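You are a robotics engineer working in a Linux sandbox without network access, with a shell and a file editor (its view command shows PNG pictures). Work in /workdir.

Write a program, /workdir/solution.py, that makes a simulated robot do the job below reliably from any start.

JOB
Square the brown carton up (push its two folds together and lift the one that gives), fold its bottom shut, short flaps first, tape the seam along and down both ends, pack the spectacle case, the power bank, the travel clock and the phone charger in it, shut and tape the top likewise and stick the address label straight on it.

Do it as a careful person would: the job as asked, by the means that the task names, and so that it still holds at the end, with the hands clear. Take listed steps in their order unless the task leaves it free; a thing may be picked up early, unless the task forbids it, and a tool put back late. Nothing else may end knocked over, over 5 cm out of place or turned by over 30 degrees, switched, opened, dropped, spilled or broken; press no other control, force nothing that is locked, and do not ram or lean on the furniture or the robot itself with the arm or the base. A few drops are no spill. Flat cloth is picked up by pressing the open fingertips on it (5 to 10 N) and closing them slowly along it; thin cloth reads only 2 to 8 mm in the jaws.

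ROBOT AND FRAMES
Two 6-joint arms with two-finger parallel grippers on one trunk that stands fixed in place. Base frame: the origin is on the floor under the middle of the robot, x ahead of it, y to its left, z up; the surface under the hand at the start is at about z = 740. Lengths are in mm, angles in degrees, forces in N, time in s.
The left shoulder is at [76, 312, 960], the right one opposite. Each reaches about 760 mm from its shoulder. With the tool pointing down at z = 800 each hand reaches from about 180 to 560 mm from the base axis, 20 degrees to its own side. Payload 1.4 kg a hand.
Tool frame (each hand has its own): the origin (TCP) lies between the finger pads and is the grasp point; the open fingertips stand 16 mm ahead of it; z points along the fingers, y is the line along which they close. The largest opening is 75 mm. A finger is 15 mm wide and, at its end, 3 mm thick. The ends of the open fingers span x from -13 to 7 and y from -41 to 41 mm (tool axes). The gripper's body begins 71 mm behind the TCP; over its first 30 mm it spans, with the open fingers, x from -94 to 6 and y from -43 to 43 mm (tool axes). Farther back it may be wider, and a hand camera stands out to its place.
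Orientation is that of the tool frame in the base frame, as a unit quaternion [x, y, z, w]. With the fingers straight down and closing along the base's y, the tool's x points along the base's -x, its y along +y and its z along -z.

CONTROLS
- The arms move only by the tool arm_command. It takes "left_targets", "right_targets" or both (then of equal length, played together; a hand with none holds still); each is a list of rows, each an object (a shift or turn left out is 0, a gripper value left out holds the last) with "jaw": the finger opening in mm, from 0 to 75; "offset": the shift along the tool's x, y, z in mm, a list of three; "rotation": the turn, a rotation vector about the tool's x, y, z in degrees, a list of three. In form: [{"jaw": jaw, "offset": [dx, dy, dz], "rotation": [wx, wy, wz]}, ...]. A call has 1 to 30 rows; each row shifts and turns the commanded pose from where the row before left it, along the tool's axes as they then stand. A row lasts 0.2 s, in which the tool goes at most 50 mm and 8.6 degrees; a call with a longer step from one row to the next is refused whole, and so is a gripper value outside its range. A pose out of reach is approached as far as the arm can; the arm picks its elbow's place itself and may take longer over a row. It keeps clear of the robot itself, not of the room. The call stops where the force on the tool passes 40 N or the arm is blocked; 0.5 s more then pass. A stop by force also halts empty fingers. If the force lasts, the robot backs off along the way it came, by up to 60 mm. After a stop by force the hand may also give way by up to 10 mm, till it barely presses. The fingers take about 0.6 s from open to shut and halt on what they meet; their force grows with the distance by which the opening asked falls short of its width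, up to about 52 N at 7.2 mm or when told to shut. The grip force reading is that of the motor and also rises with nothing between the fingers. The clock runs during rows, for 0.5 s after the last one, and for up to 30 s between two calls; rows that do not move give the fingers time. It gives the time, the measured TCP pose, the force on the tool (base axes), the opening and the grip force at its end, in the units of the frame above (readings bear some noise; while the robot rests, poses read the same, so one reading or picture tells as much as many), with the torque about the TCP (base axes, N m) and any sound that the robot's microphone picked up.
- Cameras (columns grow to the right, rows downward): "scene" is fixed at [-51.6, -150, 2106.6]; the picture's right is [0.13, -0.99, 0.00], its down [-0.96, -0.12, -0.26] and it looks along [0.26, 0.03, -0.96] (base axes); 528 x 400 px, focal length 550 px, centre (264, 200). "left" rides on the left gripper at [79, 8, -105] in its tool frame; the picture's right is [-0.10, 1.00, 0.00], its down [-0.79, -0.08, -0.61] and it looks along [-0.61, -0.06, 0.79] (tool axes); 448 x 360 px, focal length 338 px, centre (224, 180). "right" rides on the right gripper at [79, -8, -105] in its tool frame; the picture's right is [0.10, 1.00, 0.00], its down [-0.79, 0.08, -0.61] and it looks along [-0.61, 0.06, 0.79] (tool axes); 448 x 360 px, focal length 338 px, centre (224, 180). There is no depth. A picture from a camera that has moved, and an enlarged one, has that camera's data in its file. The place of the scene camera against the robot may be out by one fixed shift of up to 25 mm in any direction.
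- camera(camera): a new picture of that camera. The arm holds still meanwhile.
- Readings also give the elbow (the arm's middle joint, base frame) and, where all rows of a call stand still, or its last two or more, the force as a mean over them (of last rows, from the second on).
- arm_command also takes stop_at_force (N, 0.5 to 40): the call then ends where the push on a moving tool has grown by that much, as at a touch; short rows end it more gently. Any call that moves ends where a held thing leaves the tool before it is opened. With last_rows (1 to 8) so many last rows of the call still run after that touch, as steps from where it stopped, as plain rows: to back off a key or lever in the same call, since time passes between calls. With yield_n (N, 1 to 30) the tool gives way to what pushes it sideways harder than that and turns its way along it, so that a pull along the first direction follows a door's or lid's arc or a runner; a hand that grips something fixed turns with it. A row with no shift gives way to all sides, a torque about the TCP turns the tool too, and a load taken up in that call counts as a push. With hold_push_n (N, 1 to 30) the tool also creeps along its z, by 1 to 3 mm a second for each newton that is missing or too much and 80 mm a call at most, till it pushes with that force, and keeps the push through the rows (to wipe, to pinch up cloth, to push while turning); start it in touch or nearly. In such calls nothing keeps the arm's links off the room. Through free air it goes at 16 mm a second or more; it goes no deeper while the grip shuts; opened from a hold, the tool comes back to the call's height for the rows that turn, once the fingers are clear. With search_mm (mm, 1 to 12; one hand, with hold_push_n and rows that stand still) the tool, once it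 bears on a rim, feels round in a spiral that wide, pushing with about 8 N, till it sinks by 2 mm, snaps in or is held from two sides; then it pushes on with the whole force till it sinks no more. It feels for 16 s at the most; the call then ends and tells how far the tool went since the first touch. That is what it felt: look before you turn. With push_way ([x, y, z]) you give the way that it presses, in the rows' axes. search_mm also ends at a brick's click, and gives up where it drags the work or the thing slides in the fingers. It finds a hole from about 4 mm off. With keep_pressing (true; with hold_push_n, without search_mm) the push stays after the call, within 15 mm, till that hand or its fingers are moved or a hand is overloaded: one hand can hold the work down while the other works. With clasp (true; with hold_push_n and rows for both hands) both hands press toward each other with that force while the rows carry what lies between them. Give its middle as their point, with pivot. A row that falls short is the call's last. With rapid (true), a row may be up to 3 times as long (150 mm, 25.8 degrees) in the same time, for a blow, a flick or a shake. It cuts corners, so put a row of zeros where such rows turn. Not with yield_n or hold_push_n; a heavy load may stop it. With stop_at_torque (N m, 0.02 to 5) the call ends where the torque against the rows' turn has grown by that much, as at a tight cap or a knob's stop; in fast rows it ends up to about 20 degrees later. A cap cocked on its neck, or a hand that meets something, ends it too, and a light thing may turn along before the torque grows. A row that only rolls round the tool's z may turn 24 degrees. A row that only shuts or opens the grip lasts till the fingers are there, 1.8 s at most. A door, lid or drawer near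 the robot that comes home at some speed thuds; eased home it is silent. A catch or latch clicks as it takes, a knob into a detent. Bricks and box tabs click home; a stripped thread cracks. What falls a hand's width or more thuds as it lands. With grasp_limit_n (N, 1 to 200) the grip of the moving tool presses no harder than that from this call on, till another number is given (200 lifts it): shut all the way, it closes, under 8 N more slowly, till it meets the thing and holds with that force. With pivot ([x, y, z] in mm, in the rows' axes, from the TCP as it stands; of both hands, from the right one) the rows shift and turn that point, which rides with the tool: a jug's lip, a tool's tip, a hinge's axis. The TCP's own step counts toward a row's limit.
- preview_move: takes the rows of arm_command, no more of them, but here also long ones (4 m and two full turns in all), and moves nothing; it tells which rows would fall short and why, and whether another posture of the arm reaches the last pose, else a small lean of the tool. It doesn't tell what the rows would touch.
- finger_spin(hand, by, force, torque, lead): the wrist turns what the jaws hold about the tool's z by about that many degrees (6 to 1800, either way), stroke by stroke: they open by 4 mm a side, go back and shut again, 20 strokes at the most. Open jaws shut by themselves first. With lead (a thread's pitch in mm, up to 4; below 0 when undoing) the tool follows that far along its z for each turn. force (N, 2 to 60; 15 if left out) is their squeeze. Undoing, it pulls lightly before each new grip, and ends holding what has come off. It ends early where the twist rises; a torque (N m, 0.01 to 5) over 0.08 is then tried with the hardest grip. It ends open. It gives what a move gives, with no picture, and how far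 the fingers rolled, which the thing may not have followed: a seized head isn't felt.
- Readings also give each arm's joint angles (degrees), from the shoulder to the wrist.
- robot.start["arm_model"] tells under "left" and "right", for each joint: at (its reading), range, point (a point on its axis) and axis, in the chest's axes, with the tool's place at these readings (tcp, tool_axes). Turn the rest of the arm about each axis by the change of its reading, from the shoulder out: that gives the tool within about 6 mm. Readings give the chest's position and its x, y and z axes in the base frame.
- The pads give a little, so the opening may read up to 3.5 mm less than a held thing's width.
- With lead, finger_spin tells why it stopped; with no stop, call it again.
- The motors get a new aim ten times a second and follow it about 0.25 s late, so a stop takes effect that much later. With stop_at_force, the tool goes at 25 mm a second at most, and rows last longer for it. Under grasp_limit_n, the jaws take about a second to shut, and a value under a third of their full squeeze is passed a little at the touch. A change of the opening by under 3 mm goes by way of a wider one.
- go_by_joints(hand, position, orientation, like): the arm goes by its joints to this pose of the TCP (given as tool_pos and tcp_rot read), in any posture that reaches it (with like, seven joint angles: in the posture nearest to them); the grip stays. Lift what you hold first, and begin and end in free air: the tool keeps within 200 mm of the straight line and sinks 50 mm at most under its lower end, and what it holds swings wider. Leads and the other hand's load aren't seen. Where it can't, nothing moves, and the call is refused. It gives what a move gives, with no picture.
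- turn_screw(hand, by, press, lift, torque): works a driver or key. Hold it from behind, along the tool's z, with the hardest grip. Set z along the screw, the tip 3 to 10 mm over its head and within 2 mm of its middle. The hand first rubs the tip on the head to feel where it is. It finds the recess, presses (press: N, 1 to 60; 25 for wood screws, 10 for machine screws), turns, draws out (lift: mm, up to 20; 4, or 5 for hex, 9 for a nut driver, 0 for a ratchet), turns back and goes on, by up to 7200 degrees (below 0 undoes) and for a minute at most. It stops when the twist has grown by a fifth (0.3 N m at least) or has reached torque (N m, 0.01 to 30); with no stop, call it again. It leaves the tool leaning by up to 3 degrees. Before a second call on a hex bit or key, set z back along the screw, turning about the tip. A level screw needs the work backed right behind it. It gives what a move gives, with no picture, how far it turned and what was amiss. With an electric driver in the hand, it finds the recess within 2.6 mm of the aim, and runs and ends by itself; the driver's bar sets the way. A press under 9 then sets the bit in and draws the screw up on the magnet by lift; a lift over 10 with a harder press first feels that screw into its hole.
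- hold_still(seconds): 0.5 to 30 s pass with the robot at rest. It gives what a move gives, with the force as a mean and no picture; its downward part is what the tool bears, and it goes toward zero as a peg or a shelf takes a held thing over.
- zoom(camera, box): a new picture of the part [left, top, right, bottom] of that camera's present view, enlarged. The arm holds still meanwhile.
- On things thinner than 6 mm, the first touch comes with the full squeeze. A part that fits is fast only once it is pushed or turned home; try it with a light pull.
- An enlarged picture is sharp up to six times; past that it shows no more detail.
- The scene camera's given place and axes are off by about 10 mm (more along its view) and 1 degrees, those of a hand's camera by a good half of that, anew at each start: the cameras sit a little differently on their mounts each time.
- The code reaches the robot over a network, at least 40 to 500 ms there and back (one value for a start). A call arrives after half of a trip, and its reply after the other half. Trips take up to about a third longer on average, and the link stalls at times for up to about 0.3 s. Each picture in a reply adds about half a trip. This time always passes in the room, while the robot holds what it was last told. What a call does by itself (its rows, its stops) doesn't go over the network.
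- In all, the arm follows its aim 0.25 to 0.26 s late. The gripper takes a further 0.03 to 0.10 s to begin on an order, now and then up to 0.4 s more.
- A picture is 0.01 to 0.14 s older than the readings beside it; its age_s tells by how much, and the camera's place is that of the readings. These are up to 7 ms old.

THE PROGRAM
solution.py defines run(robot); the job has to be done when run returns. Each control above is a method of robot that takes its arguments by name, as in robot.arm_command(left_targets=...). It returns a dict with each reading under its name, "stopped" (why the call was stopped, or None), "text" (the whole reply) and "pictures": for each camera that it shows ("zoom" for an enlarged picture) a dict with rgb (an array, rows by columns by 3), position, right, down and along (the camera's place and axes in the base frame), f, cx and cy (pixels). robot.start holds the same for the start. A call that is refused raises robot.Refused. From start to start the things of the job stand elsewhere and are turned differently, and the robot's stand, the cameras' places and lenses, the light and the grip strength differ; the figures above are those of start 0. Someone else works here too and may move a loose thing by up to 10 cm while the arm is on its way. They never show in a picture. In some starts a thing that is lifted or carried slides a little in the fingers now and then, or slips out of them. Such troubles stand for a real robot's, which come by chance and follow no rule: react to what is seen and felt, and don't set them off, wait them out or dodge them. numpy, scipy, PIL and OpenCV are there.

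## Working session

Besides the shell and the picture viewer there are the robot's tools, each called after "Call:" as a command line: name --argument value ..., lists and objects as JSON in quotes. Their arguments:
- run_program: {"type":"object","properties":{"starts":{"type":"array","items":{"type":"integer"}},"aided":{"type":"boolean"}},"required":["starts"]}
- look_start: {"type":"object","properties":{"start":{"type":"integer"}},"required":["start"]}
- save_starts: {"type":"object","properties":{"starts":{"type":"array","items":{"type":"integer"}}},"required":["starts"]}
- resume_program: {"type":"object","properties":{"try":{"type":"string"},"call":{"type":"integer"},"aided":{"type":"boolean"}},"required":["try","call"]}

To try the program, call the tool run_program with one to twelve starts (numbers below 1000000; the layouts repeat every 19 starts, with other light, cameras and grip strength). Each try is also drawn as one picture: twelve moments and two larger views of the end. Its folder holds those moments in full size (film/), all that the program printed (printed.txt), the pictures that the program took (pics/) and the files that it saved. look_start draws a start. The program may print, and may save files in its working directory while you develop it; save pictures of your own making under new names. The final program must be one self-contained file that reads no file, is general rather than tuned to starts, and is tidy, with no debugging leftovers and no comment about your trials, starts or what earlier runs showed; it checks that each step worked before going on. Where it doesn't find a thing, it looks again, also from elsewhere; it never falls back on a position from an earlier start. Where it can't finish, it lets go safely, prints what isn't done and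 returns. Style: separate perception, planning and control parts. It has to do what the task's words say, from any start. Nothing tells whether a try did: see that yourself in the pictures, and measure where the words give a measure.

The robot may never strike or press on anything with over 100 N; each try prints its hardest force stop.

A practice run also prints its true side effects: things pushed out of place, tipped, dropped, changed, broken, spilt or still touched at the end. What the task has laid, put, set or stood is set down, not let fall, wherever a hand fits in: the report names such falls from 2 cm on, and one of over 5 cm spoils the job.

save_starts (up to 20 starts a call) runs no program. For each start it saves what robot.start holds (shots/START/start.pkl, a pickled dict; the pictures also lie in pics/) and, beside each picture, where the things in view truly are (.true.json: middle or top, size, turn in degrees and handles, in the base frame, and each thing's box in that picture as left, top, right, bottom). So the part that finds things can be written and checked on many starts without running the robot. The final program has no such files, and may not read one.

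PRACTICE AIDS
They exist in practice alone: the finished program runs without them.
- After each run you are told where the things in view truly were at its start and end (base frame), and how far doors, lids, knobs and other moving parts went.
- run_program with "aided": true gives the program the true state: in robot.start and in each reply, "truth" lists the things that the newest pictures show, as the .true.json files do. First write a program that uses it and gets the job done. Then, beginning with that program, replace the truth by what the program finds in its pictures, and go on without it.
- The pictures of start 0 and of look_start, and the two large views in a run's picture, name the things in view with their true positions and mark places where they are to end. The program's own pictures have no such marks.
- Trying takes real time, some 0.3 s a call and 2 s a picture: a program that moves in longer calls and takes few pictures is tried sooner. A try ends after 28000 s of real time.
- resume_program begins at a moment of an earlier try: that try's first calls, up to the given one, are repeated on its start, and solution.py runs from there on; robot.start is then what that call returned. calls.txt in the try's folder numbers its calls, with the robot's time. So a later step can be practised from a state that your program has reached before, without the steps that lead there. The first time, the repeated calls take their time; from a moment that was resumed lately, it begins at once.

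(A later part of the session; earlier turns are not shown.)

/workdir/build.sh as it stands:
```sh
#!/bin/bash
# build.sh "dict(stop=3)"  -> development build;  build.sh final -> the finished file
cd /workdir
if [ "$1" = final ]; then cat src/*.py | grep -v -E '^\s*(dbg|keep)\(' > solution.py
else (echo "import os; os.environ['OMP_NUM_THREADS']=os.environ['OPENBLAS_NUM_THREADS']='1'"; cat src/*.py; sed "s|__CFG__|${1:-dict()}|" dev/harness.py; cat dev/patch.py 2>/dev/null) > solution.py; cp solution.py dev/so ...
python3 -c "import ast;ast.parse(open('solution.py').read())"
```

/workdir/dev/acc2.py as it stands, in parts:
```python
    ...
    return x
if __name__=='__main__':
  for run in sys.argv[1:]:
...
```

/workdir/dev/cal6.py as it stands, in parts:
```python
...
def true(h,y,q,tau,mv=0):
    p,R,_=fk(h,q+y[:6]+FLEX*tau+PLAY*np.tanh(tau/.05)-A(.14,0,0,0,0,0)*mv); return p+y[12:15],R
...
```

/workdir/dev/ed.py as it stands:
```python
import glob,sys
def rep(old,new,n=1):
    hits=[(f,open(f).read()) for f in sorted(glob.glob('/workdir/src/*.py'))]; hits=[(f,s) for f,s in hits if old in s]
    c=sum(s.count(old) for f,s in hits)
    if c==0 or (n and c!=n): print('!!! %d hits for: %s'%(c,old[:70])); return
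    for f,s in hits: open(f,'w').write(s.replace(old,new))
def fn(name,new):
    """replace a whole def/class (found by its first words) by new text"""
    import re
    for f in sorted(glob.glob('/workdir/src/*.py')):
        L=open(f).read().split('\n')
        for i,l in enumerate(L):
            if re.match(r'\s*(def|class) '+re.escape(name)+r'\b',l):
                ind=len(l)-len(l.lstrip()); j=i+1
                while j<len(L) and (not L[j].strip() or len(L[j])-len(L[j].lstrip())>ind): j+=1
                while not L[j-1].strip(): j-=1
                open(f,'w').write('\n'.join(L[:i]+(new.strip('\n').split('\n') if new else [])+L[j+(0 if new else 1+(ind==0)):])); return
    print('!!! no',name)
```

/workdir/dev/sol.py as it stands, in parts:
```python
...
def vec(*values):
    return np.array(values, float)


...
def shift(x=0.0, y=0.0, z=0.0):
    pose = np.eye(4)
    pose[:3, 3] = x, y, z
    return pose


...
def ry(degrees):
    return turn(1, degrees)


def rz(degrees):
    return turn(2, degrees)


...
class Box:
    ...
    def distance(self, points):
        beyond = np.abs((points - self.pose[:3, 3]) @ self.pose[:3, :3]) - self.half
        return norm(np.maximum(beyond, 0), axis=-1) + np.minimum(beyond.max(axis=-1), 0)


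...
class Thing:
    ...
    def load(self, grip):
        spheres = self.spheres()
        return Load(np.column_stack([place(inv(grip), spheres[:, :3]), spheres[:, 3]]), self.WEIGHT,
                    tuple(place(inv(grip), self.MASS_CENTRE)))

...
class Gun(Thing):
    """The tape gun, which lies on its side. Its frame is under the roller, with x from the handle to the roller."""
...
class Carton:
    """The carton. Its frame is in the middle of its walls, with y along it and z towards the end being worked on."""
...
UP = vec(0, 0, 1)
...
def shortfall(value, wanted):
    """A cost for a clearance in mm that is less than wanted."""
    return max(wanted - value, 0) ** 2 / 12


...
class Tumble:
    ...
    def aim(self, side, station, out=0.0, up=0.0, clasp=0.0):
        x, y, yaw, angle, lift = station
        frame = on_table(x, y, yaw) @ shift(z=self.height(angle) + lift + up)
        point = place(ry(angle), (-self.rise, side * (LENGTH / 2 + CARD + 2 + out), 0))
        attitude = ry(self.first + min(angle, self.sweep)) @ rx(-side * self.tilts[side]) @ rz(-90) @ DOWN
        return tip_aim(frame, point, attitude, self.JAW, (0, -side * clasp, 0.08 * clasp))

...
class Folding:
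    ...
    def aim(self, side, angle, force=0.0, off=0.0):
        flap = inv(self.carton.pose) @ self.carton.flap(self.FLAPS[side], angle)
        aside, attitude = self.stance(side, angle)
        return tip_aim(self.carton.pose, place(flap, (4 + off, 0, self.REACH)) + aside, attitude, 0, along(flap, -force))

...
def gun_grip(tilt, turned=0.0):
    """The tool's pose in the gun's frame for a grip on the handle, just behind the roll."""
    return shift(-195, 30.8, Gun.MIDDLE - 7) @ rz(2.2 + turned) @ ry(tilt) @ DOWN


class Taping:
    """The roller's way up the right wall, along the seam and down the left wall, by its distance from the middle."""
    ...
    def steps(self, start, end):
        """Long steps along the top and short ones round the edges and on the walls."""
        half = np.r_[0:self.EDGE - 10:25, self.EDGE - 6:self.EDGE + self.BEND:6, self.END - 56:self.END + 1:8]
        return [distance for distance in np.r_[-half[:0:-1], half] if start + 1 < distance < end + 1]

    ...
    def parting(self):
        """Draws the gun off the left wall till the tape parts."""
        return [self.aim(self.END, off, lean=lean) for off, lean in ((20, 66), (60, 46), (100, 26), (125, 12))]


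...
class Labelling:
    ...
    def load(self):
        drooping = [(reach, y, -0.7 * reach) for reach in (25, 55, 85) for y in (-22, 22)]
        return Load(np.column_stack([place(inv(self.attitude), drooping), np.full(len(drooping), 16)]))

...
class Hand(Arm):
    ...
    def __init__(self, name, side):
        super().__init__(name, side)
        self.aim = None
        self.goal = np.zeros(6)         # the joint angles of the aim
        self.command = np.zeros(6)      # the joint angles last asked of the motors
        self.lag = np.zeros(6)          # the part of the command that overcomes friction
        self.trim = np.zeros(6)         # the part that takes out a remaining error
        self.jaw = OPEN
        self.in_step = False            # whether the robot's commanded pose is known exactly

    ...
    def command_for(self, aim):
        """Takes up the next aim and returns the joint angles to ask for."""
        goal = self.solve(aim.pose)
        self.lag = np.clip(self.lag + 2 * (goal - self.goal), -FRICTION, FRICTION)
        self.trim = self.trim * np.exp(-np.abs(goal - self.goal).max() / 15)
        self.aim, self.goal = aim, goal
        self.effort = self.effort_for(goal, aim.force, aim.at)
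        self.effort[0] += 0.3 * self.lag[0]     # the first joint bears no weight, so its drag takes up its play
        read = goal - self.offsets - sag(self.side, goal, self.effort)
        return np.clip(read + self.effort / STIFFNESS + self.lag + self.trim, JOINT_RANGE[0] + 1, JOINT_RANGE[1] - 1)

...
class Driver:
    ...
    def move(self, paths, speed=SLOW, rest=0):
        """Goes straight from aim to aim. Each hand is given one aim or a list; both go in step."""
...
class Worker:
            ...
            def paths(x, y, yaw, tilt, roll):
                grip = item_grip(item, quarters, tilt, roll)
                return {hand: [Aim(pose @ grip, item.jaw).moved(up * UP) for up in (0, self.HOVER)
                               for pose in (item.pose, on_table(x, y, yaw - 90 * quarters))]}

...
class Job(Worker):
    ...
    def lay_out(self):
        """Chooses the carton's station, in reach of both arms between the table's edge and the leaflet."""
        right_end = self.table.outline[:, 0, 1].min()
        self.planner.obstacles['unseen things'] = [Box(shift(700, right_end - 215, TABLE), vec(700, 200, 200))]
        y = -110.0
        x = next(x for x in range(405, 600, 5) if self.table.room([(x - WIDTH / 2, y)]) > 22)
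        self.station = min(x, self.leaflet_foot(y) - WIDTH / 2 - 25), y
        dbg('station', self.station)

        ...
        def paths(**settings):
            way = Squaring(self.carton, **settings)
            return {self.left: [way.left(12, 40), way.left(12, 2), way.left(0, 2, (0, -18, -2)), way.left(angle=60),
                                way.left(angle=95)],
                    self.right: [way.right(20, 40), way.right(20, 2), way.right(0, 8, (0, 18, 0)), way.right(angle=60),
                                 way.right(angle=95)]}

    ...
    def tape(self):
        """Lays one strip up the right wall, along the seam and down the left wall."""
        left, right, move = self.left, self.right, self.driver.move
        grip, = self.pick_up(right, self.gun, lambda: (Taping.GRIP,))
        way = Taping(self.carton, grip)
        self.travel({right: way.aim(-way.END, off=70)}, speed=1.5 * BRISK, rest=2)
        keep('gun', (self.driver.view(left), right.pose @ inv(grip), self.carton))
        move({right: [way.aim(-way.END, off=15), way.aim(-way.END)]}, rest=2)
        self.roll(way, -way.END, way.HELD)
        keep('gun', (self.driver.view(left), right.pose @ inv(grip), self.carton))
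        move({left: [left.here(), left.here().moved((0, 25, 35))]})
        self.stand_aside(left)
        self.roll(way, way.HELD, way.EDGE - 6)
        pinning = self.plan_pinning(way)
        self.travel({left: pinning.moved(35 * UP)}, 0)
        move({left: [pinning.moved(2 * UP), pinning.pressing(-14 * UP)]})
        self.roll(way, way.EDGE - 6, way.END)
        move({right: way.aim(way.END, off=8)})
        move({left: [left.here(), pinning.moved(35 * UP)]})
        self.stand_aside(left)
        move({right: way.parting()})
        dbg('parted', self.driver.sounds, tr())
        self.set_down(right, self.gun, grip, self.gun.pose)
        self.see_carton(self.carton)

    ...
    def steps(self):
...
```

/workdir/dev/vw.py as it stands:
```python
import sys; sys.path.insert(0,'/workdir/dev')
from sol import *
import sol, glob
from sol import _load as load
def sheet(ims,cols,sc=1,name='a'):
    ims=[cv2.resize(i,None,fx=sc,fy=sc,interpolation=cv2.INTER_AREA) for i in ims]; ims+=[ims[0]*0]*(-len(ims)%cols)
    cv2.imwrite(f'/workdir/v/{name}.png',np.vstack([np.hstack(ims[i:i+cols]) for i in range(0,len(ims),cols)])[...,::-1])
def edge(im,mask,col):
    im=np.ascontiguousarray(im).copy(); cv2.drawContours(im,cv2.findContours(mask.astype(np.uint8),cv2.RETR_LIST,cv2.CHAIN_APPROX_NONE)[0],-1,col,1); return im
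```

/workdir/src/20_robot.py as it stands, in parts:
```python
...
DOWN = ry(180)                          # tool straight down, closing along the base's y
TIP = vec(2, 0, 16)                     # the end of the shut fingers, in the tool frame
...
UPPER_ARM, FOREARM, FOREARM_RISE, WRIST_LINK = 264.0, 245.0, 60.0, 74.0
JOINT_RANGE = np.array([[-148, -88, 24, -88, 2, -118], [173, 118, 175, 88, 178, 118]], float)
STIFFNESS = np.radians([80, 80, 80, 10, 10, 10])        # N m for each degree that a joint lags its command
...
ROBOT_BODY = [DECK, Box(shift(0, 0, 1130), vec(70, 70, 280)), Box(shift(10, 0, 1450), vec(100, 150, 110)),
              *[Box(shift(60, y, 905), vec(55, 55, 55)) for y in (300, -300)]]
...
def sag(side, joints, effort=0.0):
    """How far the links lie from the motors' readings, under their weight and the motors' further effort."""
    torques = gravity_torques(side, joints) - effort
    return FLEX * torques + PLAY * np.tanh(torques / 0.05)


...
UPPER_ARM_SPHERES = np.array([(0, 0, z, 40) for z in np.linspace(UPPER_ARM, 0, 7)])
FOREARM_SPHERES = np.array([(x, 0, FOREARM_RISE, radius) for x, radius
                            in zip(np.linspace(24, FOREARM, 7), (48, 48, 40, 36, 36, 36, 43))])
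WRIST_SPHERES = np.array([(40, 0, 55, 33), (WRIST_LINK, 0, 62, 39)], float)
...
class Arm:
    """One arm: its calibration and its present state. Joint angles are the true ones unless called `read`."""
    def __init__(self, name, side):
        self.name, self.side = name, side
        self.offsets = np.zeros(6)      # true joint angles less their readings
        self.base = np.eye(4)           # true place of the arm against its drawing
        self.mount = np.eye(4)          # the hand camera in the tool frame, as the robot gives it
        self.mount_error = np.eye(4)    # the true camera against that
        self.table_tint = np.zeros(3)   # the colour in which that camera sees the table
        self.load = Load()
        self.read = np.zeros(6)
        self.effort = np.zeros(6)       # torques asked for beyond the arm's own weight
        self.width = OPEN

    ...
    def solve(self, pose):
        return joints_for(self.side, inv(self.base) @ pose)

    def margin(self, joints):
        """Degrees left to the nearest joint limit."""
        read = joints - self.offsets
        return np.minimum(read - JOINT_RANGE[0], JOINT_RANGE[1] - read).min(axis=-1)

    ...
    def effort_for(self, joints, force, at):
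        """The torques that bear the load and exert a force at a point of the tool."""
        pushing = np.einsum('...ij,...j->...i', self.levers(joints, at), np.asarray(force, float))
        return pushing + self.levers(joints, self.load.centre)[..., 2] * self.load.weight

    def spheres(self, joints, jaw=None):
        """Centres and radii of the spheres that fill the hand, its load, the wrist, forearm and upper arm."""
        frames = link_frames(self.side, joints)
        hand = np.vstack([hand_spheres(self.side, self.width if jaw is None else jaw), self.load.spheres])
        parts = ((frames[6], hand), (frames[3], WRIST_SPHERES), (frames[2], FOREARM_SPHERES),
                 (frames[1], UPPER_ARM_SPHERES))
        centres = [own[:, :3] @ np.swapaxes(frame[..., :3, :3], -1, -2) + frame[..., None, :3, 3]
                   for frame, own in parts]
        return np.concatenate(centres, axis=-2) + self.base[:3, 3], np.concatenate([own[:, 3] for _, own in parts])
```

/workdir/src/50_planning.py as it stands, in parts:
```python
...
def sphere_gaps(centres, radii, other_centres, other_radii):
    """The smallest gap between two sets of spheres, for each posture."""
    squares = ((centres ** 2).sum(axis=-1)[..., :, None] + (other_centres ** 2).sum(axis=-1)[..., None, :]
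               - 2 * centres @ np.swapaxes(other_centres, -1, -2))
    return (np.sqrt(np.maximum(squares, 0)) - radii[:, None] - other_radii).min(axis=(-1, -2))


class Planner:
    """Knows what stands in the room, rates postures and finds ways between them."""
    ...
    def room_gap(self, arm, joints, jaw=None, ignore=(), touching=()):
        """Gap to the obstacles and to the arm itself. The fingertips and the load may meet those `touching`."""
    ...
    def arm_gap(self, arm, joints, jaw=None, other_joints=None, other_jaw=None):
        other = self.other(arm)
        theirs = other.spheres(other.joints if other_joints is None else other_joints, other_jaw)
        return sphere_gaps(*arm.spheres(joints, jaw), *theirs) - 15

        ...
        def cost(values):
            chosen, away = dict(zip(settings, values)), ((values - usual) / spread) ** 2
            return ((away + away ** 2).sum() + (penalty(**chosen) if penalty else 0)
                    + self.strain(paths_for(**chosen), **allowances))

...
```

Call:
run_program --starts '[9]' --aided true

```text
start 9: the program ran to its end; ended at 182 s after 548 calls; force stops 0; side effects: none; picture: runs/060_start9/film.png
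truly, at the start (base frame, mm): spectacle case middle [219.0, 194.0, 757.0], turned 149.0 degrees; brown carton inside top [295.0, -145.0, 818.0], turned -90.0 degrees; power bank middle [363.0, 45.0, 751.0], turned 102.0 degrees; travel clock middle [380.0, 220.0, 753.0], turned 115.0 degrees; phone charger middle [497.0, 243.0, 754.0], turned 21.0 degrees; address label middle [510.0, 120.0, 815.0], turned -90.0 degrees; brown carton left bottom flap middle [255.0, -110.0, 748.0], turned to 0.0 degrees (shut 90.0, open 0.0); brown carton left wall middle [340.0, -110.0, 748.0], turned to 2.0 degrees (shut 90.0, open 0.0); brown carton front bottom flap middle [251.0, -145.0, 742.0], turned to 0.0 degrees (shut 90.0, open 0.0); brown carton left top flap middle [425.0, -110.0, 748.0], turned to 0.0 degrees (shut 90.0, open 0.0); brown carton back wall middle [340.0, -295.0, 751.0], turned to 178.0 degrees (shut 90.0, open 0.0); brown carton back bottom flap middle [251.0, -295.0, 751.0], turned to 0.0 degrees (shut 90.0, open 0.0); brown carton front top flap middle [429.0, -145.0, 742.0], turned to 0.0 degrees (shut 90.0, open 0.0); brown carton back top flap middle [429.0, -295.0, 751.0], turned to 0.0 degrees (shut 90.0, open 0.0); carton leaflet middle [569.0, -210.0, 883.0], turned -90.0 degrees; label feeder middle [536.0, 120.0, 777.0], turned -90.0 degrees
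truly, at the end (base frame, mm): spectacle case middle [219.0, 194.0, 757.0], turned 149.0 degrees; brown carton inside top [295.0, -145.0, 818.0], turned -90.0 degrees; power bank middle [363.0, 45.0, 751.0], turned 102.0 degrees; travel clock middle [380.0, 220.0, 753.0], turned 115.0 degrees; phone charger middle [497.0, 243.0, 754.0], turned 21.0 degrees; address label middle [510.0, 120.0, 815.0], turned -90.0 degrees; brown carton left top flap middle [425.0, -110.0, 748.0], turned to 0.0 degrees (shut 90.0, open 0.0); brown carton left wall middle [340.0, -110.0, 748.0], turned to 2.0 degrees (shut 90.0, open 0.0); brown carton front top flap middle [429.0, -145.0, 742.0], turned to 0.0 degrees (shut 90.0, open 0.0); label feeder middle [536.0, 120.0, 777.0], turned -90.0 degrees; brown carton left bottom flap middle [255.0, -110.0, 748.0], turned to 0.0 degrees (shut 90.0, open 0.0); carton leaflet middle [569.0, -210.0, 883.0], turned -90.0 degrees; brown carton front bottom flap middle [251.0, -145.0, 742.0], turned to 0.0 degrees (shut 90.0, open 0.0); brown carton back top flap middle [429.0, -295.0, 751.0], turned to 0.0 degrees (shut 90.0, open 0.0); brown carton back wall middle [340.0, -295.0, 751.0], turned to 178.0 degrees (shut 90.0, open 0.0); brown carton back bottom flap middle [251.0, -295.0, 751.0], turned to 0.0 degrees (shut 90.0, open 0.0)
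truly, parts that move: brown carton left bottom flap turns from 90 (shut) to 0 (open) degrees: 0 at the start, 0 to 0 on the way, 0 at the end; brown carton left wall turns from 90 (shut) to 0 (open) degrees: 2 at the start, 2 to 2 on the way, 2 at the end; brown carton front bottom flap turns from 90 (shut) to 0 (open) degrees: 0 at the start, 0 to 0 on the way, 0 at the end; brown carton left top flap turns from 90 (shut) to 0 (open) degrees: 0 at the start, 0 to 0 on the way, 0 at the end; brown carton back wall turns from 90 (shut) to 0 (open) degrees: 178 at the start, 178 to 178 on the way, 178 at the end; brown carton back bottom flap turns from 90 (shut) to 0 (open) degrees: 0 at the start, 0 to 0 on the way, 0 at the end; brown carton front top flap turns from 90 (shut) to 0 (open) degrees: 0 at the start, 0 to 0 on the way, 0 at the end; brown carton back top flap turns from 90 (shut) to 0 (open) degrees: 0 at the start, 0 to 0 on the way, 0 at the end
529
every row is in reach
```

```bash
cd /workdir && cat > dev/prev2.py <<'EOF'
import sys; sys.path.insert(0,'/workdir/dev')
from vw import *
import re, collections
D=pickle.load(open('/workdir/runs/060_start9/prev.pkl','rb'))
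print(collections.Counter(re.findall(r'row \d+: ([^;]*);',' '.join(t for *_,t in D))))
L,R=Arm('l',1),Arm('r',-1)
res=collections.defaultdict(list); data=[]
for name,ql,qr,t in D:
    m=re.search(r'row (\d+): ([^;]*); short by ([\d.]+)',t)
    k=int(m.group(1))-1 if m else len(ql)-1
    (c,r),(c2,r2)=L.spheres(ql[:k+1],0),R.spheres(qr[:k+1],0)
    g=norm(c[:,:,None]-c2[:,None],axis=-1)-r[:,None]-r2-15
    if m: g=g[-1:]
    _,i,j=np.unravel_index(g.argmin(),g.shape)
    res[name,int(i),int(j),bool(m)].append(g.min()); data.append((name,ql[:k+1],qr[:k+1],bool(m)))
for k,v in sorted(res.items()):
    if k[3] or len(v)>8: print(k,len(v),np.percentile(v,(0,50,100)))
pickle.dump(data,open('/tmp/prev2.pkl','wb'))
EOF
python3 dev/prev2.py
```

```text
Counter({'the arm would meet the other arm': 133})
('hold', 13, 28, True) 1 [-32.6 -32.6 -32.6]
('hold', 14, 28, False) 29 [-35.1 -24.3   2.8]
('hold', 14, 28, True) 5 [-33. -24. -19.]
('hold', 29, 22, True) 1 [-9.2 -9.2 -9.2]
('hold', 30, 1, True) 3 [-23.8 -18.8 -16.3]
('hold', 30, 5, True) 12 [-26.8 -18.4  -9.7]
('hold', 30, 7, True) 2 [-18.1 -18.  -17.9]
('hold', 30, 11, True) 1 [-25.1 -25.1 -25.1]
('hold', 30, 22, True) 9 [-33.  -21.   -9.9]
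('hold', 30, 27, True) 1 [-18.4 -18.4 -18.4]
('long', 16, 28, False) 16 [-25.2 -17.1  20.1]
('long', 22, 20, False) 10 [-9.9  3.5 10.7]
('long', 30, 28, True) 4 [-24.2 -20.3 -17.6]
('pin', 25, 31, True) 1 [-0. -0. -0.]
('pin', 28, 28, False) 85 [-31.7  -1.1  21.4]
('pin', 28, 28, True) 13 [-5.9  5.1 10.3]
('pin', 33, 32, True) 1 [5.5 5.5 5.5]
('pin', 34, 31, True) 1 [4.3 4.3 4.3]
('pin', 34, 32, False) 15 [-1.5  3.2  8.8]
('pin', 34, 32, True) 3 [2.7 6.8 7.4]
('pin', 35, 31, True) 14 [-0.8  7.8 11.8]
('pin', 35, 32, False) 22 [-7.  -0.6 15.6]
('pin', 35, 32, True) 17 [ 1.5  8.3 13. ]
('pin', 35, 33, False) 9 [-5.8  0.6  9.9]
('pin', 35, 34, True) 1 [-0.1 -0.1 -0.1]
('pin', 36, 31, True) 11 [ 4.2 10.4 13.7]
('pin', 36, 32, True) 6 [10.6 13.3 16.1]
('pin', 37, 31, True) 14 [-0.8 10.1 15.9]
('pin', 37, 32, True) 9 [ 8.6 11.4 14.7]
('short', 8, 22, True) 1 [-18.5 -18.5 -18.5]
('short', 14, 19, False) 10 [-31.9 -27.  -22.5]
('short', 17, 22, False) 9 [-32.1 -24.2 -20.5]
('short', 20, 5, True) 2 [-30.6 -30.  -29.5]
```

```bash
cd /workdir && cat > /tmp/p4.py <<'EOF'
import sys; sys.path.insert(0,'/workdir/dev')
from vw import *
from scipy.optimize import least_squares
import collections
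data=pickle.load(open('/tmp/prev2.pkl','rb')); L,R=Arm('l',1),Arm('r',-1)
QL=np.array([d[1][-1] for d in data]); QR=np.array([d[2][-1] for d in data]); hit=np.array([d[3] for d in data]); n=np.array([len(d[1]) for d in data])
F0=sol.FOREARM_SPHERES.copy(); U0=sol.UPPER_ARM_SPHERES.copy()
def G(v):
    F=F0.copy(); F[:,3]+=v[:7]; F[:,2]+=np.linspace(v[7],v[8],7); F[:,1]+=v[9]; sol.FOREARM_SPHERES=F
    U=U0.copy(); U[0,3]+=v[10]; U[1:,3]+=v[11]; sol.UPPER_ARM_SPHERES=U
    (c,r),(c2,r2)=L.spheres(QL,0),R.spheres(QR,0)
    return norm(c[:,:,None]-c2[:,None],axis=-1)-r[:,None]-r2
def f(v):
    g=G(v).min((1,2)); return np.r_[np.where(hit,np.where(n>2,g+1,np.maximum(g,0)),np.minimum(g,0)),0.15*v,0.3*np.diff(v[:7])]
for x0 in (np.zeros(12),np.r_[np.zeros(10),20,20],np.r_[np.full(7,10),-20,0,0,10,10]):
    s=least_squares(f,x0,loss='soft_l1',f_scale=3); g=G(s.x); m=g.min((1,2))
    print(s.cost.round(),s.x,np.percentile(m[hit],(0,10,50,90,100)),np.percentile(m[~hit],(0,2,10)))
    print(collections.Counter((int(k//45),int(k%45)) for k in g.reshape(len(g),-1).argmin(1)[hit]).most_common(8))
EOF
python3 /tmp/p4.py
```

```text
4507.0 [  8.4  -0.6  -1.3  -5.1  -3.    3.1   3.8  11.    9.4 -11.    0.    0. ] [-18.   -8.7  -0.9   3.2   5.8] [-22.3 -18.5 -13.1]
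[((37, 31), 41), ((36, 31), 35), ((30, 5), 12), ((35, 31), 10), ((30, 22), 9), ((14, 28), 5), ((30, 28), 4), ((30, 1), 3)]
4508.0 [  8.   -1.   -1.5  -5.4  -3.3   2.8   3.4  11.1   9.  -11.3   8.2   8.5] [-18.   -8.7  -0.9   3.2   5.8] [-22.3 -18.5 -13.1]
[((37, 31), 41), ((36, 31), 35), ((30, 5), 12), ((35, 31), 10), ((30, 22), 9), ((14, 28), 5), ((30, 28), 4), ((30, 1), 3)]
4511.0 [  9.3   0.2  -0.5  -4.   -2.5   3.8   5.3   8.4   9.2 -10.6   0.    0. ] [-18.   -8.7  -1.1   3.3   5.8] [-22.3 -18.5 -13.1]
[((37, 31), 44), ((36, 31), 32), ((30, 5), 12), ((35, 31), 10), ((30, 22), 9), ((14, 28), 5), ((30, 28), 4), ((30, 1), 3)]
```

```bash
cd /workdir && cat > /tmp/e.py <<'EOF'
import sys; sys.path.insert(0,'/workdir/dev')
from ed import *
rep("""np.array([(x, 0, FOREARM_RISE, radius) for x, radius
                            in zip(np.linspace(24, FOREARM, 7), (48, 48, 40, 36, 36, 36, 43))])""",
"""np.array([(x, -11, FOREARM_RISE + 9, radius) for x, radius
                            in zip(np.linspace(24, FOREARM, 7), (57, 48, 40, 35, 35, 40, 48))])""")
rep("return sphere_gaps(*arm.spheres(joints, jaw), *theirs) - 15","return sphere_gaps(*arm.spheres(joints, jaw), *theirs) - 4")
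EOF
python3 /tmp/e.py; ./build.sh "dict(stop=10)"; cat > /tmp/pin.py <<'EOF'
import sys; sys.path.insert(0,'/workdir/dev')
from vw import *
L,R=Arm('left',1),Arm('right',-1); rng=np.random.default_rng(0); P=Planner((L,R),rng); R.width=24; L.width=0
def best(xc,yc,yaw,shut,tau=4):
    c=Carton(xc,yc,yaw,90,(90,)*4,False,shut); g=gun_grip(tau,180); way=Taping(c,g); R.load=Gun().load(g)
    allq=R.solve(np.array([way.aim(d).pose for d in way.steps(-999,999)]+[a.pose for a in way.parting()]))
    cr,rr=R.spheres(R.solve(np.array([way.aim(d).pose for d in (way.EDGE-6,way.EDGE+20,way.END)]))); cr=cr.reshape(-1,3); rr=np.tile(rr,3)
    def ev(V):
        T=c.top@rz(V[:,2])@ry(V[:,3])@rz(V[:,4])@DOWN@shift(*-TIP); T[:,:3,3]+=np.c_[V[:,:2],0*V[:,0]]@c.top[:3,:3].T
        q=L.solve(T); ql=q+L.effort_for(q,-12*UP,TIP)/STIFFNESS
        ga=np.minimum(*[sphere_gaps(*L.spheres(z),cr,rr) for z in (q,ql)])
        m=np.minimum(L.margin(q),L.margin(ql)); cc,r=L.spheres(q)
        top=(cc[:,4:,2]-r[4:]).min(1)-c.top[2,3]
        return ga-5*np.maximum(3-m,0)-3*np.maximum(5-top,0)
    lo,hi=vec(-66,-95,-180,-55,-180),vec(66,95,180,0,180); V=rng.uniform(lo,hi,(1200,5)); s=ev(V)
    for k in np.geomspace(.15,.01,7):
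        i=s.argsort()[-25:]; V=np.clip(np.vstack([V[i],V[i].repeat(10,0)+k*(hi-lo)*rng.normal(size=(250,5))]),lo,hi); s=ev(V)
    return '%3.0f m%3.0f b%3.0f %-26s'%(s.max(),R.margin(allq).min(),P.room_gap(R,allq,24,('table',)).min(),V[s.argmax()].round().astype(int).tolist())
if __name__=='__main__':
  for yc in (-200,-140,-80,-20):
    for yaw in (-30,-15,0,15,30):
        print(yc,yaw,best(405,yc,yaw,False),'|',best(405,yc,yaw,True))
EOF
python3 /tmp/pin.py
```

```text
-200 -30  -5 m-22 b 17 [-61, 77, 13, -10, 84]     | -15 m-21 b -2 [-65, 88, 18, -4, 74]     
-200 -15 -20 m 10 b 39 [-64, 86, -62, -27, 23]    | -15 m  1 b 11 [-20, 83, -70, -32, -9]   
-200 0 -13 m 16 b 37 [-58, 64, -64, -29, 25]    | -11 m 16 b 33 [-41, 59, -81, -28, 27]   
-200 15  -8 m 23 b  0 [-54, 14, -81, -49, -9]    |  17 m 12 b-18 [66, 68, -114, -29, 170]  
-200 30  28 m 10 b-35 [66, 87, -126, -49, 51]    |  39 m -5 b-34 [66, 53, -135, -28, 176]  
-140 -30  11 m-57 b 18 [-30, -95, -15, -25, -86]  |  12 m-53 b -8 [-40, -50, -72, -24, 7]   
-140 -15   0 m-17 b 41 [-48, 36, -68, -27, 16]    |   5 m-17 b  7 [-60, 18, -89, -36, 40]   
-140 0   1 m 14 b 27 [-66, 31, -80, -30, 29]    |   6 m 10 b 29 [-63, 28, -89, -30, 38]   
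-140 15  -5 m 21 b -4 [-62, 42, -60, -42, 15]    |   8 m 21 b-16 [-65, 40, -67, -30, 21]   
-140 30  18 m 19 b-39 [62, 62, -122, -28, 167]   |  41 m  7 b-36 [66, 75, -130, -43, 49]   
-80 -30 220 m-157 b-77 [66, 95, -56, -50, 29]     | 211 m-154 b-77 [50, 95, -59, -53, 57]    
-80 -15  32 m-44 b  1 [-46, -91, -50, -24, -33]  |  37 m-44 b-27 [-29, -42, -30, -16, -33] 
-80 0  18 m-12 b 24 [-60, -8, -78, -33, 22]    |  28 m-13 b 22 [-66, -22, -90, -32, 61]  
-80 15  -5 m 20 b -6 [-66, 85, -39, -35, 17]    |   8 m 20 b-14 [-65, 95, -33, -29, -2]   
-80 30   5 m 28 b-39 [66, 95, -109, -46, 33]    |  27 m 18 b-37 [66, 77, -128, -28, 180]  
-20 -30 319 m-329 b-84 [-62, 95, -54, -55, 96]    | 311 m-320 b-79 [-65, 95, -65, -44, 112]  
-20 -15  12 m-76 b-43 [-58, -95, 23, -23, -106]  |  21 m-75 b-62 [-66, -95, 23, -10, -97]  
-20 0  26 m-40 b  1 [-52, -95, -64, -42, -4]   |  44 m-41 b-35 [-47, -73, -50, -28, -18] 
-20 15  -2 m 13 b-11 [-59, 76, -32, -38, 12]    |   5 m 11 b-12 [-66, 76, -21, -33, 10]   
-20 30 -12 m 27 b-40 [65, 79, -105, -33, 158]   |  -2 m 27 b-38 [64, 87, -123, -51, 79]   
```

```bash
cd /workdir && cat > /tmp/pin2.py <<'EOF'
import sys; sys.path.insert(0,'/workdir/dev')
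from vw import *
L,R=Arm('left',1),Arm('right',-1); rng=np.random.default_rng(0); P=Planner((L,R),rng); R.width=24; L.width=0
def ev(v,xc,shut,show=False):
    yc,yaw,tau,gx,lean,x,y,a,b,c_=v
    c=Carton(xc,yc,yaw,90,(90,)*4,False,shut); g=shift(gx)@gun_grip(tau,180); way=Taping(c,g); R.load=Gun().load(g)
    E=way.EDGE
    aims=[way.aim(d) for d in (-way.END,-E,25,60)]+[way.aim(E-6),way.aim(E+20,lean=lean),way.aim(way.END,lean=lean)]
    q=R.solve(np.array([a.pose for a in aims])); cr,rr=R.spheres(q[-2:]); n=len(rr); cr=cr.reshape(-1,3); rr=np.tile(rr,2)
    T=c.top@shift(x,y)@rz(a)@ry(b)@rz(c_)@DOWN@shift(*-TIP); ql=L.solve(T); ql=np.array([ql,ql+L.effort_for(ql,-12*UP,TIP)/STIFFNESS])
    cc,r=L.spheres(ql); G=(norm(cc[:,:,None]-cr,axis=-1)-r[:,None]-rr).min(0)
    top=(cc[0,4:,2]-r[4:]).min()-c.top[2,3]; mr=R.margin(q); body=P.room_gap(R,q,24,(),('table',))
    s=G.min()-5*max(4-L.margin(ql).min(),0)-5*max(5-mr.min(),0)-3*max(5-top,0)-2*max(12-body.min(),0)
    if show: i,j=np.unravel_index(G.argmin(),G.shape); print(xc,shut,'%.0f'%s,v.round().astype(int),'pair',i,j%n,'mL %.0f mR %.0f@%d body %.0f@%d'%(L.margin(ql).min(),mr.min(),mr.argmin(),body.min(),body.argmin()))
    return s
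lo,hi=vec(-220,-20,-25,-25,72,-64,-95,-180,-55,-180),vec(-60,20,35,0,100,64,95,180,0,180)
shut=bool(int(sys.argv[1]))
for xc in (385,440):
  for st in ((-110,0,4,0,75,-60,10,-75,-30,25),(-170,12,4,0,80,60,70,-120,-35,170),(-170,12,4,0,80,60,80,-120,-45,50)):
    v=vec(*st); s=ev(v,xc,shut)
    for k in np.geomspace(.12,.008,2200):
        w=np.clip(v+k*(hi-lo)*rng.normal(size=10)*(rng.random(10)<.5),lo,hi); t=ev(w,xc,shut)
        if t>s: v,s=w,t
    ev(v,xc,shut,True)
EOF
python3 /tmp/pin2.py 0 > /tmp/a0 & python3 /tmp/pin2.py 1; wait; cat /tmp/a0
```

```text
385 True 41 [-94   1   5 -10  76 -43  16 -69 -22  11] pair 34 48 mL 46 mR 5@6 body 15@5
385 True 8 [-220   13    7   -1   72   64   94 -118  -52   46] pair 28 37 mL 31 mR 17@5 body 3@6
385 True -5 [-220   14    7    0   72   64   32 -100  -36  131] pair 40 47 mL 27 mR 17@6 body 2@5
440 True 49 [-60   6   2   0  73 -64 -14 -70 -33  30] pair 28 51 mL 59 mR 5@6 body 23@5
440 True 14 [-121    8   12   -8   88   64   95  -70  -16   77] pair 8 29 mL 15 mR 5@6 body 20@6
440 True 4 [-169    8   19   -4   85   64   95 -104  -48   27] pair 20 32 mL 26 mR 7@5 body 25@6
385 False 40 [-123   -2    6   -7   91  -57  -41  -92  -44   33] pair 22 31 mL 48 mR 6@6 body 23@5
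385 False 11 [-187    8  -11   -1   83   63   81 -106  -29  144] pair 39 14 mL 19 mR 6@0 body 12@6
385 False 3 [-206    9  -11   -4   83   64   57  -82  -28  102] pair 22 32 mL 16 mR 6@0 body 12@6
440 False 38 [-99   1   4  -1  77 -64  -4 -75 -32  17] pair 22 31 mL 38 mR 5@5 body 35@3
440 False 11 [-155   20  -14    0   83   64   20  -98  -41  126] pair 28 30 mL 31 mR 5@0 body 12@6
440 False 20 [-154   20  -14   -1   80   64   95 -116  -52   39] pair 28 37 mL 32 mR 5@0 body 15@5
```

```bash
cd /workdir && cat > /tmp/e.py <<'EOF'
import sys; sys.path.insert(0,'/workdir/dev')
from ed import *
rep("((20, 66), (60, 46), (100, 26), (125, 12))","((12, 60), (50, 40), (100, 20), (125, 10))")
rep("move({right: way.aim(way.END, off=8)})","move({right: way.aim(way.END, off=4, lean=72)})")
EOF
python3 /tmp/e.py; ./build.sh "dict(stop=10)"; cat > /tmp/pin3.py <<'EOF'
import sys; sys.path.insert(0,'/tmp')
from pin import *
for xc,yc,yaw in ((385,-120,0),(385,-105,0),(385,-90,0),(405,-125,0),(405,-110,0),(405,-110,3),(405,-110,-3),(440,-145,0),(440,-130,0),(440,-100,4),(440,-80,6)):
    print(xc,yc,yaw,best(xc,yc,yaw,False),'|',best(xc,yc,yaw,True))
EOF
python3 /tmp/pin3.py
```

```text
385 -120 0   4 m 12 b 19 [-66, 48, -63, -24, 26]    |  11 m  4 b 19 [-62, 36, -81, -21, 45]   
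385 -105 0   9 m 11 b 18 [-60, 32, -68, -26, 25]    |  16 m  3 b 18 [-66, 35, -84, -19, 49]   
385 -90 0  12 m 11 b 16 [-61, 12, -74, -31, 27]    |  21 m  2 b 17 [-64, -24, -92, -38, 58]  
405 -125 0   4 m 14 b 27 [-66, 13, -83, -36, 31]    |   9 m  8 b 27 [-47, -25, -97, -45, 41]  
405 -110 0   9 m 13 b 25 [-60, 47, -59, -22, 18]    |  14 m  7 b 26 [-64, 28, -83, -23, 44]   
405 -110 3   8 m 15 b 20 [-60, 55, -51, -24, 12]    |  15 m 11 b 20 [-64, -12, -89, -39, 44]  
405 -110 -3   9 m 12 b 32 [-59, 41, -65, -22, 21]    |  14 m  4 b 29 [-65, 18, -85, -33, 35]   
440 -145 0  -1 m 18 b 34 [-56, 62, -52, -26, 12]    |   6 m 17 b 43 [-66, 56, -70, -24, 34]   
440 -130 0   4 m 17 b 36 [-66, 63, -55, -24, 17]    |   9 m 16 b 41 [-61, 15, -87, -36, 28]   
440 -100 4  12 m 18 b 29 [-63, 60, -44, -22, 4]     |  18 m 18 b 30 [-66, 49, -62, -18, 23]   
440 -80 6  16 m 18 b 24 [-66, 40, -51, -25, 13]    |  26 m 15 b 25 [-61, 34, -61, -19, 20]   
```

```bash
cd /workdir && cat > /tmp/pin3.py <<'EOF'
import sys; sys.path.insert(0,'/tmp')
from pin import *
for xc,yc,yaw in ((385,-80,0),(385,-65,0),(385,-50,0),(385,-50,3),(405,-95,0),(405,-80,0),(405,-65,3),(405,-50,3),(440,-115,0),(440,-100,0),(440,-85,3),(440,-70,3)):
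    c=Carton(xc,yc,yaw,90,(90,)*4,False,False); way=Taping(c,Taping.GRIP)
    q=R.solve(np.array([way.aim(d).pose for d in way.steps(100,999)]+[a.pose for a in way.parting()]))
    print(xc,yc,yaw,best(xc,yc,yaw,False),'|',best(xc,yc,yaw,True,7),'J3 %.0f@%d'%(q[:,2].min(),q[:,2].argmin()))
EOF
python3 /tmp/pin3.py; python3 - <<'EOF'
import json,glob
for st in range(19):
    T={}
    for f in glob.glob(f'/workdir/shots/{st}/pics/*.true.json')+glob.glob(f'/workdir/shots/{st}/*.true.json'):
        d=json.load(open(f))
        for t in (d if isinstance(d,list) else d['things']): T[t['name']]=t
    print(st,*[f"{k.split()[-1][:4]} {T[k]['centre'][0]:.0f},{T[k]['centre'][1]:.0f}" for k in ('carton leaflet','address label','spectacle case','power bank','travel clock','phone charger') if k in T])
EOF
```

```text
385 -80 0  13 m  2 b 16 [-63, 5, -73, -29, 23]     |  25 m-14 b 17 [-63, -2, -97, -27, 41]    J3 26@4
385 -65 0  17 m-16 b 16 [-44, 0, -65, -31, 5]      |  32 m-21 b 10 [-47, 10, -70, -21, 8]     J3 8@4
385 -50 0  22 m-23 b 14 [-56, -33, -71, -36, 2]    |  36 m-28 b -5 [-60, -9, -60, -19, -12]   J3 1@4
385 -50 3  12 m-16 b  8 [-32, 70, -3, -8, -166]    |  31 m-21 b  7 [-63, -14, -79, -32, 19]   J3 8@4
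405 -95 0  13 m 13 b 24 [-65, 17, -75, -27, 28]    |  21 m -5 b 26 [-61, 46, -70, -15, 32]    J3 38@4
405 -80 0  17 m-12 b 24 [-59, -18, -87, -38, 17]   |  27 m-17 b 17 [-40, -50, -89, -45, 37]   J3 12@4
405 -65 3  16 m-12 b 17 [-48, 2, -63, -32, 1]      |  33 m-17 b 16 [-64, -17, -89, -33, 21]   J3 12@4
405 -50 3  22 m-19 b 15 [-47, -17, -64, -36, 0]    |  38 m-24 b  2 [-44, 11, -90, -9, -80]    J3 5@4
440 -115 0   7 m 16 b 39 [-63, 58, -48, -22, 14]    |  14 m  9 b 41 [-62, 24, -82, -33, 26]    J3 44@4
440 -100 0  13 m  4 b 38 [-64, 17, -73, -30, 25]    |  21 m-13 b 23 [-60, 34, -70, -22, 25]    J3 28@4
440 -85 3  18 m  6 b 30 [-65, 20, -67, -28, 20]    |  26 m-13 b 23 [-65, 13, -74, -24, 37]    J3 30@4
440 -70 3  24 m-14 b 30 [-66, -4, -71, -31, 15]    |  37 m-20 b  9 [-61, -35, -81, -34, 50]   J3 10@4
0 leaf 569,-210 labe 530,94 case 346,208 bank 306,68 cloc 428,79 char 523,230
1 leaf 668,-310 labe 610,20 case 398,141 bank 323,7 cloc 463,-38 char 500,135
2 labe 510,120 case 317,196 bank 221,102 cloc 412,9 char 345,87
3 leaf 705,-270 labe 683,41 case 427,91 bank 577,191 cloc 466,-63 char 557,1
4 leaf 598,-236 labe 589,67 case 428,152 bank 299,-6 cloc 418,-35 char 609,191
5 labe 606,150 case 461,238 bank 452,32 cloc 332,158 char 466,133
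6 leaf 669,-210 labe 610,120 case 343,205 bank 301,35 cloc 444,99 char 460,14
7 leaf 568,-260 labe 510,70 case 423,201 bank 218,106 cloc 421,-15 char 285,221
8 leaf 569,-210 labe 510,120 case 257,113 bank 233,20 cloc 477,247 char 394,265
9 leaf 569,-210 labe 510,120 case 219,194 bank 363,45 cloc 380,220 char 497,243
10 leaf 564,-310 labe 521,60 case 283,146 bank 271,-17 cloc 429,-52 char 440,164
11 leaf 561,-260 labe 510,137 case 265,74 bank 397,42 cloc 344,295 char 354,175
12 leaf 718,-260 labe 660,70 case 369,173 bank 445,24 cloc 546,218 char 571,114
13 leaf 668,-260 labe 608,130 case 377,145 bank 359,-1 cloc 492,5 char 503,162
14 leaf 563,-166 labe 472,150 case 244,323 bank 243,127 cloc 343,134 char 366,260
15 leaf 568,-310 labe 510,20 case 285,133 bank 253,-72 cloc 400,-81 char 400,153
16 leaf 568,-260 labe 510,70 case 288,232 bank 216,51 cloc 511,181 char 401,166
17 labe 550,33 case 544,212 bank 349,-17 cloc 403,223 char 455,21
18 leaf 559,-191 labe 535,215 case 268,314 bank 264,95 cloc 389,119 char 381,346
```

```bash
cd /workdir && cat > /tmp/e.py <<'EOF'
import sys; sys.path.insert(0,'/workdir/dev')
from ed import *
rep("""        self.read = np.zeros(6)
""","""        self.read = np.zeros(6)
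        self.command = np.zeros(6)      # the joint angles last asked of the motors
""")
rep("""        self.goal = np.zeros(6)         # the joint angles of the aim
        self.command = np.zeros(6)      # the joint angles last asked of the motors
""","""        self.goal = np.zeros(6)         # the joint angles of the aim
""")
rep("""    def spheres(self, joints, jaw=None):
""","""    def commands_for(self, joints, effort):
        \"\"\"What to ask of the soft joints for them to stand at these angles and exert these torques.\"\"\"
        return joints - self.offsets - sag(self.side, joints, effort) + effort / STIFFNESS

    def spheres(self, joints, jaw=None, as_read=False):
""")
rep("""        return np.concatenate(centres, axis=-2) + self.base[:3, 3], np.concatenate([own[:, 3] for _, own in parts])""",
"""        return (np.concatenate(centres, axis=-2) + (0 if as_read else self.base[:3, 3]),
                np.concatenate([own[:, 3] for _, own in parts]))""")
rep("""        read = goal - self.offsets - sag(self.side, goal, self.effort)
        return np.clip(read + self.effort / STIFFNESS + self.lag + self.trim, JOINT_RANGE[0] + 1, JOINT_RANGE[1] - 1)""",
"""        return np.clip(self.commands_for(goal, self.effort) + self.lag + self.trim, JOINT_RANGE[0] + 1, JOINT_RANGE[1] - 1)""")
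fn('strain','''
    def guard_gap(self, commands, jaws):
        """The gap that the robot's own guard sees round the commanded arms, to its body and to one another."""
        spheres = [arm.spheres(own, jaws.get(arm), as_read=True) for arm, own in commands.items()]
        gaps = [(box.distance(centres[..., :-3, :]) - radii[:-3]).min()
                for centres, radii in spheres[:len(jaws)] for box in ROBOT_BODY]
        return min(gaps + [sphere_gaps(*one, *other).min() for one, other in combinations(spheres, 2)])

    def strain(self, paths, ignore=(), touching=(), alone=False):
        """A cost for following aims, given for one arm or for both: 0 with room to spare all round."""
        cost, joints, commands, jaws = 0.0, {}, {}, {}
        for arm, aims in paths.items():
            joints[arm] = arm.solve(np.array([aim.pose for aim in aims]))
            jaws[arm] = max(arm.width if aim.jaw is None else aim.jaw for aim in aims)
            effort = arm.effort_for(joints[arm], [aim.force for aim in aims], aims[0].at)
            commands[arm] = arm.commands_for(joints[arm], effort)
            margin = min(arm.margin(joints[arm]).min(), arm.margin(commands[arm] + arm.offsets).min() + 2)
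            gap = self.room_gap(arm, joints[arm], jaws[arm], ignore, touching).min()
            cost += max(8 - margin, 0) ** 2 / 8 + 10 * max(3 - margin, 0) + shortfall(gap, 12)
        if not alone:
            arm = next(iter(paths))
            other = self.other(arm)
            commands.setdefault(other, other.command)
            cost += shortfall(self.arm_gap(arm, joints[arm], jaws[arm], joints.get(other), jaws.get(other)).min(), 16)
        gap = self.guard_gap(commands, jaws)
        return cost + shortfall(gap, 16) + 3 * max(8 - gap, 0)
''')
rep("y = -110.0","y = -115.0")
EOF
python3 /tmp/e.py; ./build.sh "dict(stop=9)"
```

```text
(no output)
```

Call:
resume_program --try "058_start9" --call 58 --aided true

```text
start 9: the program ran to its end; ended at 237 s after 65 calls; force stops 0; side effects: none; picture: runs/061_start9/film.png
truly, at the start (base frame, mm): spectacle case middle [219.0, 194.0, 757.0], turned 149.0 degrees; brown carton inside top [295.0, -145.0, 818.0], turned -90.0 degrees; power bank middle [363.0, 45.0, 751.0], turned 102.0 degrees; travel clock middle [380.0, 220.0, 753.0], turned 115.0 degrees; phone charger middle [497.0, 243.0, 754.0], turned 21.0 degrees; address label middle [510.0, 120.0, 815.0], turned -90.0 degrees; brown carton left bottom flap middle [255.0, -110.0, 748.0], turned to 0.0 degrees (shut 90.0, open 0.0); brown carton left wall middle [340.0, -110.0, 748.0], turned to 2.0 degrees (shut 90.0, open 0.0); brown carton front bottom flap middle [251.0, -145.0, 742.0], turned to 0.0 degrees (shut 90.0, open 0.0); brown carton left top flap middle [425.0, -110.0, 748.0], turned to 0.0 degrees (shut 90.0, open 0.0); brown carton back wall middle [340.0, -295.0, 751.0], turned to 178.0 degrees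 (shut 90.0, open 0.0); brown carton back bottom flap middle [251.0, -295.0, 751.0], turned to 0.0 degrees (shut 90.0, open 0.0); brown carton front top flap middle [429.0, -145.0, 742.0], turned to 0.0 degrees (shut 90.0, open 0.0); brown carton back top flap middle [429.0, -295.0, 751.0], turned to 0.0 degrees (shut 90.0, open 0.0); carton leaflet middle [569.0, -210.0, 883.0], turned -90.0 degrees; label feeder middle [536.0, 120.0, 777.0], turned -90.0 degrees
truly, at the end (base frame, mm): brown carton middle [337.0, -112.0, 866.0], turned -85.0 degrees; spectacle case middle [219.0, 194.0, 757.0], turned 149.0 degrees; brown carton inside top [413.0, -105.0, 911.0], turned -85.0 degrees; power bank middle [327.0, 312.0, 751.0], turned 134.0 degrees; travel clock middle [380.0, 220.0, 753.0], turned 115.0 degrees; phone charger middle [497.0, 243.0, 754.0], turned 21.0 degrees; address label middle [510.0, 120.0, 815.0], turned -90.0 degrees; brown carton front bottom flap middle [338.0, -112.0, 955.0], turned to 1.3 degrees (shut 90.0, open 0.0); brown carton right bottom flap middle [422.0, -228.0, 951.0], turned to -0.0 degrees (shut 90.0, open 0.0); brown carton back bottom flap middle [490.0, -121.0, 955.0], turned to 0.0 degrees (shut 90.0, open 0.0); brown carton right wall middle [422.0, -228.0, 866.0], turned to 81.5 degrees (shut 90.0, open 0.0); brown carton left bottom flap middle [405.0, -5.0, 951.0], turned to 0.0 degrees (shut 90.0, open 0.0); brown carton back wall middle [490.0, -121.0, 866.0], turned to 98.5 degrees (shut 90.0, open 0.0); brown carton left wall middle [405.0, -5.0, 866.0], turned to 81.5 degrees (shut 90.0, open 0.0); brown carton right top flap middle [422.0, -228.0, 782.0], turned to -0.0 degrees (shut 90.0, open 0.0); brown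 carton front top flap middle [338.0, -112.0, 778.0], turned to 1.4 degrees (shut 90.0, open 0.0)
truly, parts that move: brown carton left bottom flap turns from 90 (shut) to 0 (open) degrees: 0 at the start, 0 to 0 on the way, 0 at the end; brown carton left wall turns from 90 (shut) to 0 (open) degrees: 2 at the start, 2 to 135 on the way, 81.5 at the end; brown carton front bottom flap turns from 90 (shut) to 0 (open) degrees: 0 at the start, 0 to 2.7 on the way, 1.3 at the end; brown carton left top flap turns from 90 (shut) to 0 (open) degrees: 0 at the start, 0 to 2.5 on the way, 1.2 at the end; brown carton back wall turns from 90 (shut) to 0 (open) degrees: 178 at the start, 45 to 178 on the way, 98.5 at the end; brown carton back bottom flap turns from 90 (shut) to 0 (open) degrees: 0 at the start, 0 to 0 on the way, 0 at the end; brown carton front top flap turns from 90 (shut) to 0 (open) degrees: 0 at the start, 0 to 1.8 on the way, 1.4 at the end; brown carton back top flap turns from 90 (shut) to 0 (open) degrees: 0 at the start, -0.1 to 3.4 on the way, 3.4 at the end
3@73 4@105 FAIL 4 standing it up 123 Setback('the carton is not as it should be')
real 144 cpu 6
```

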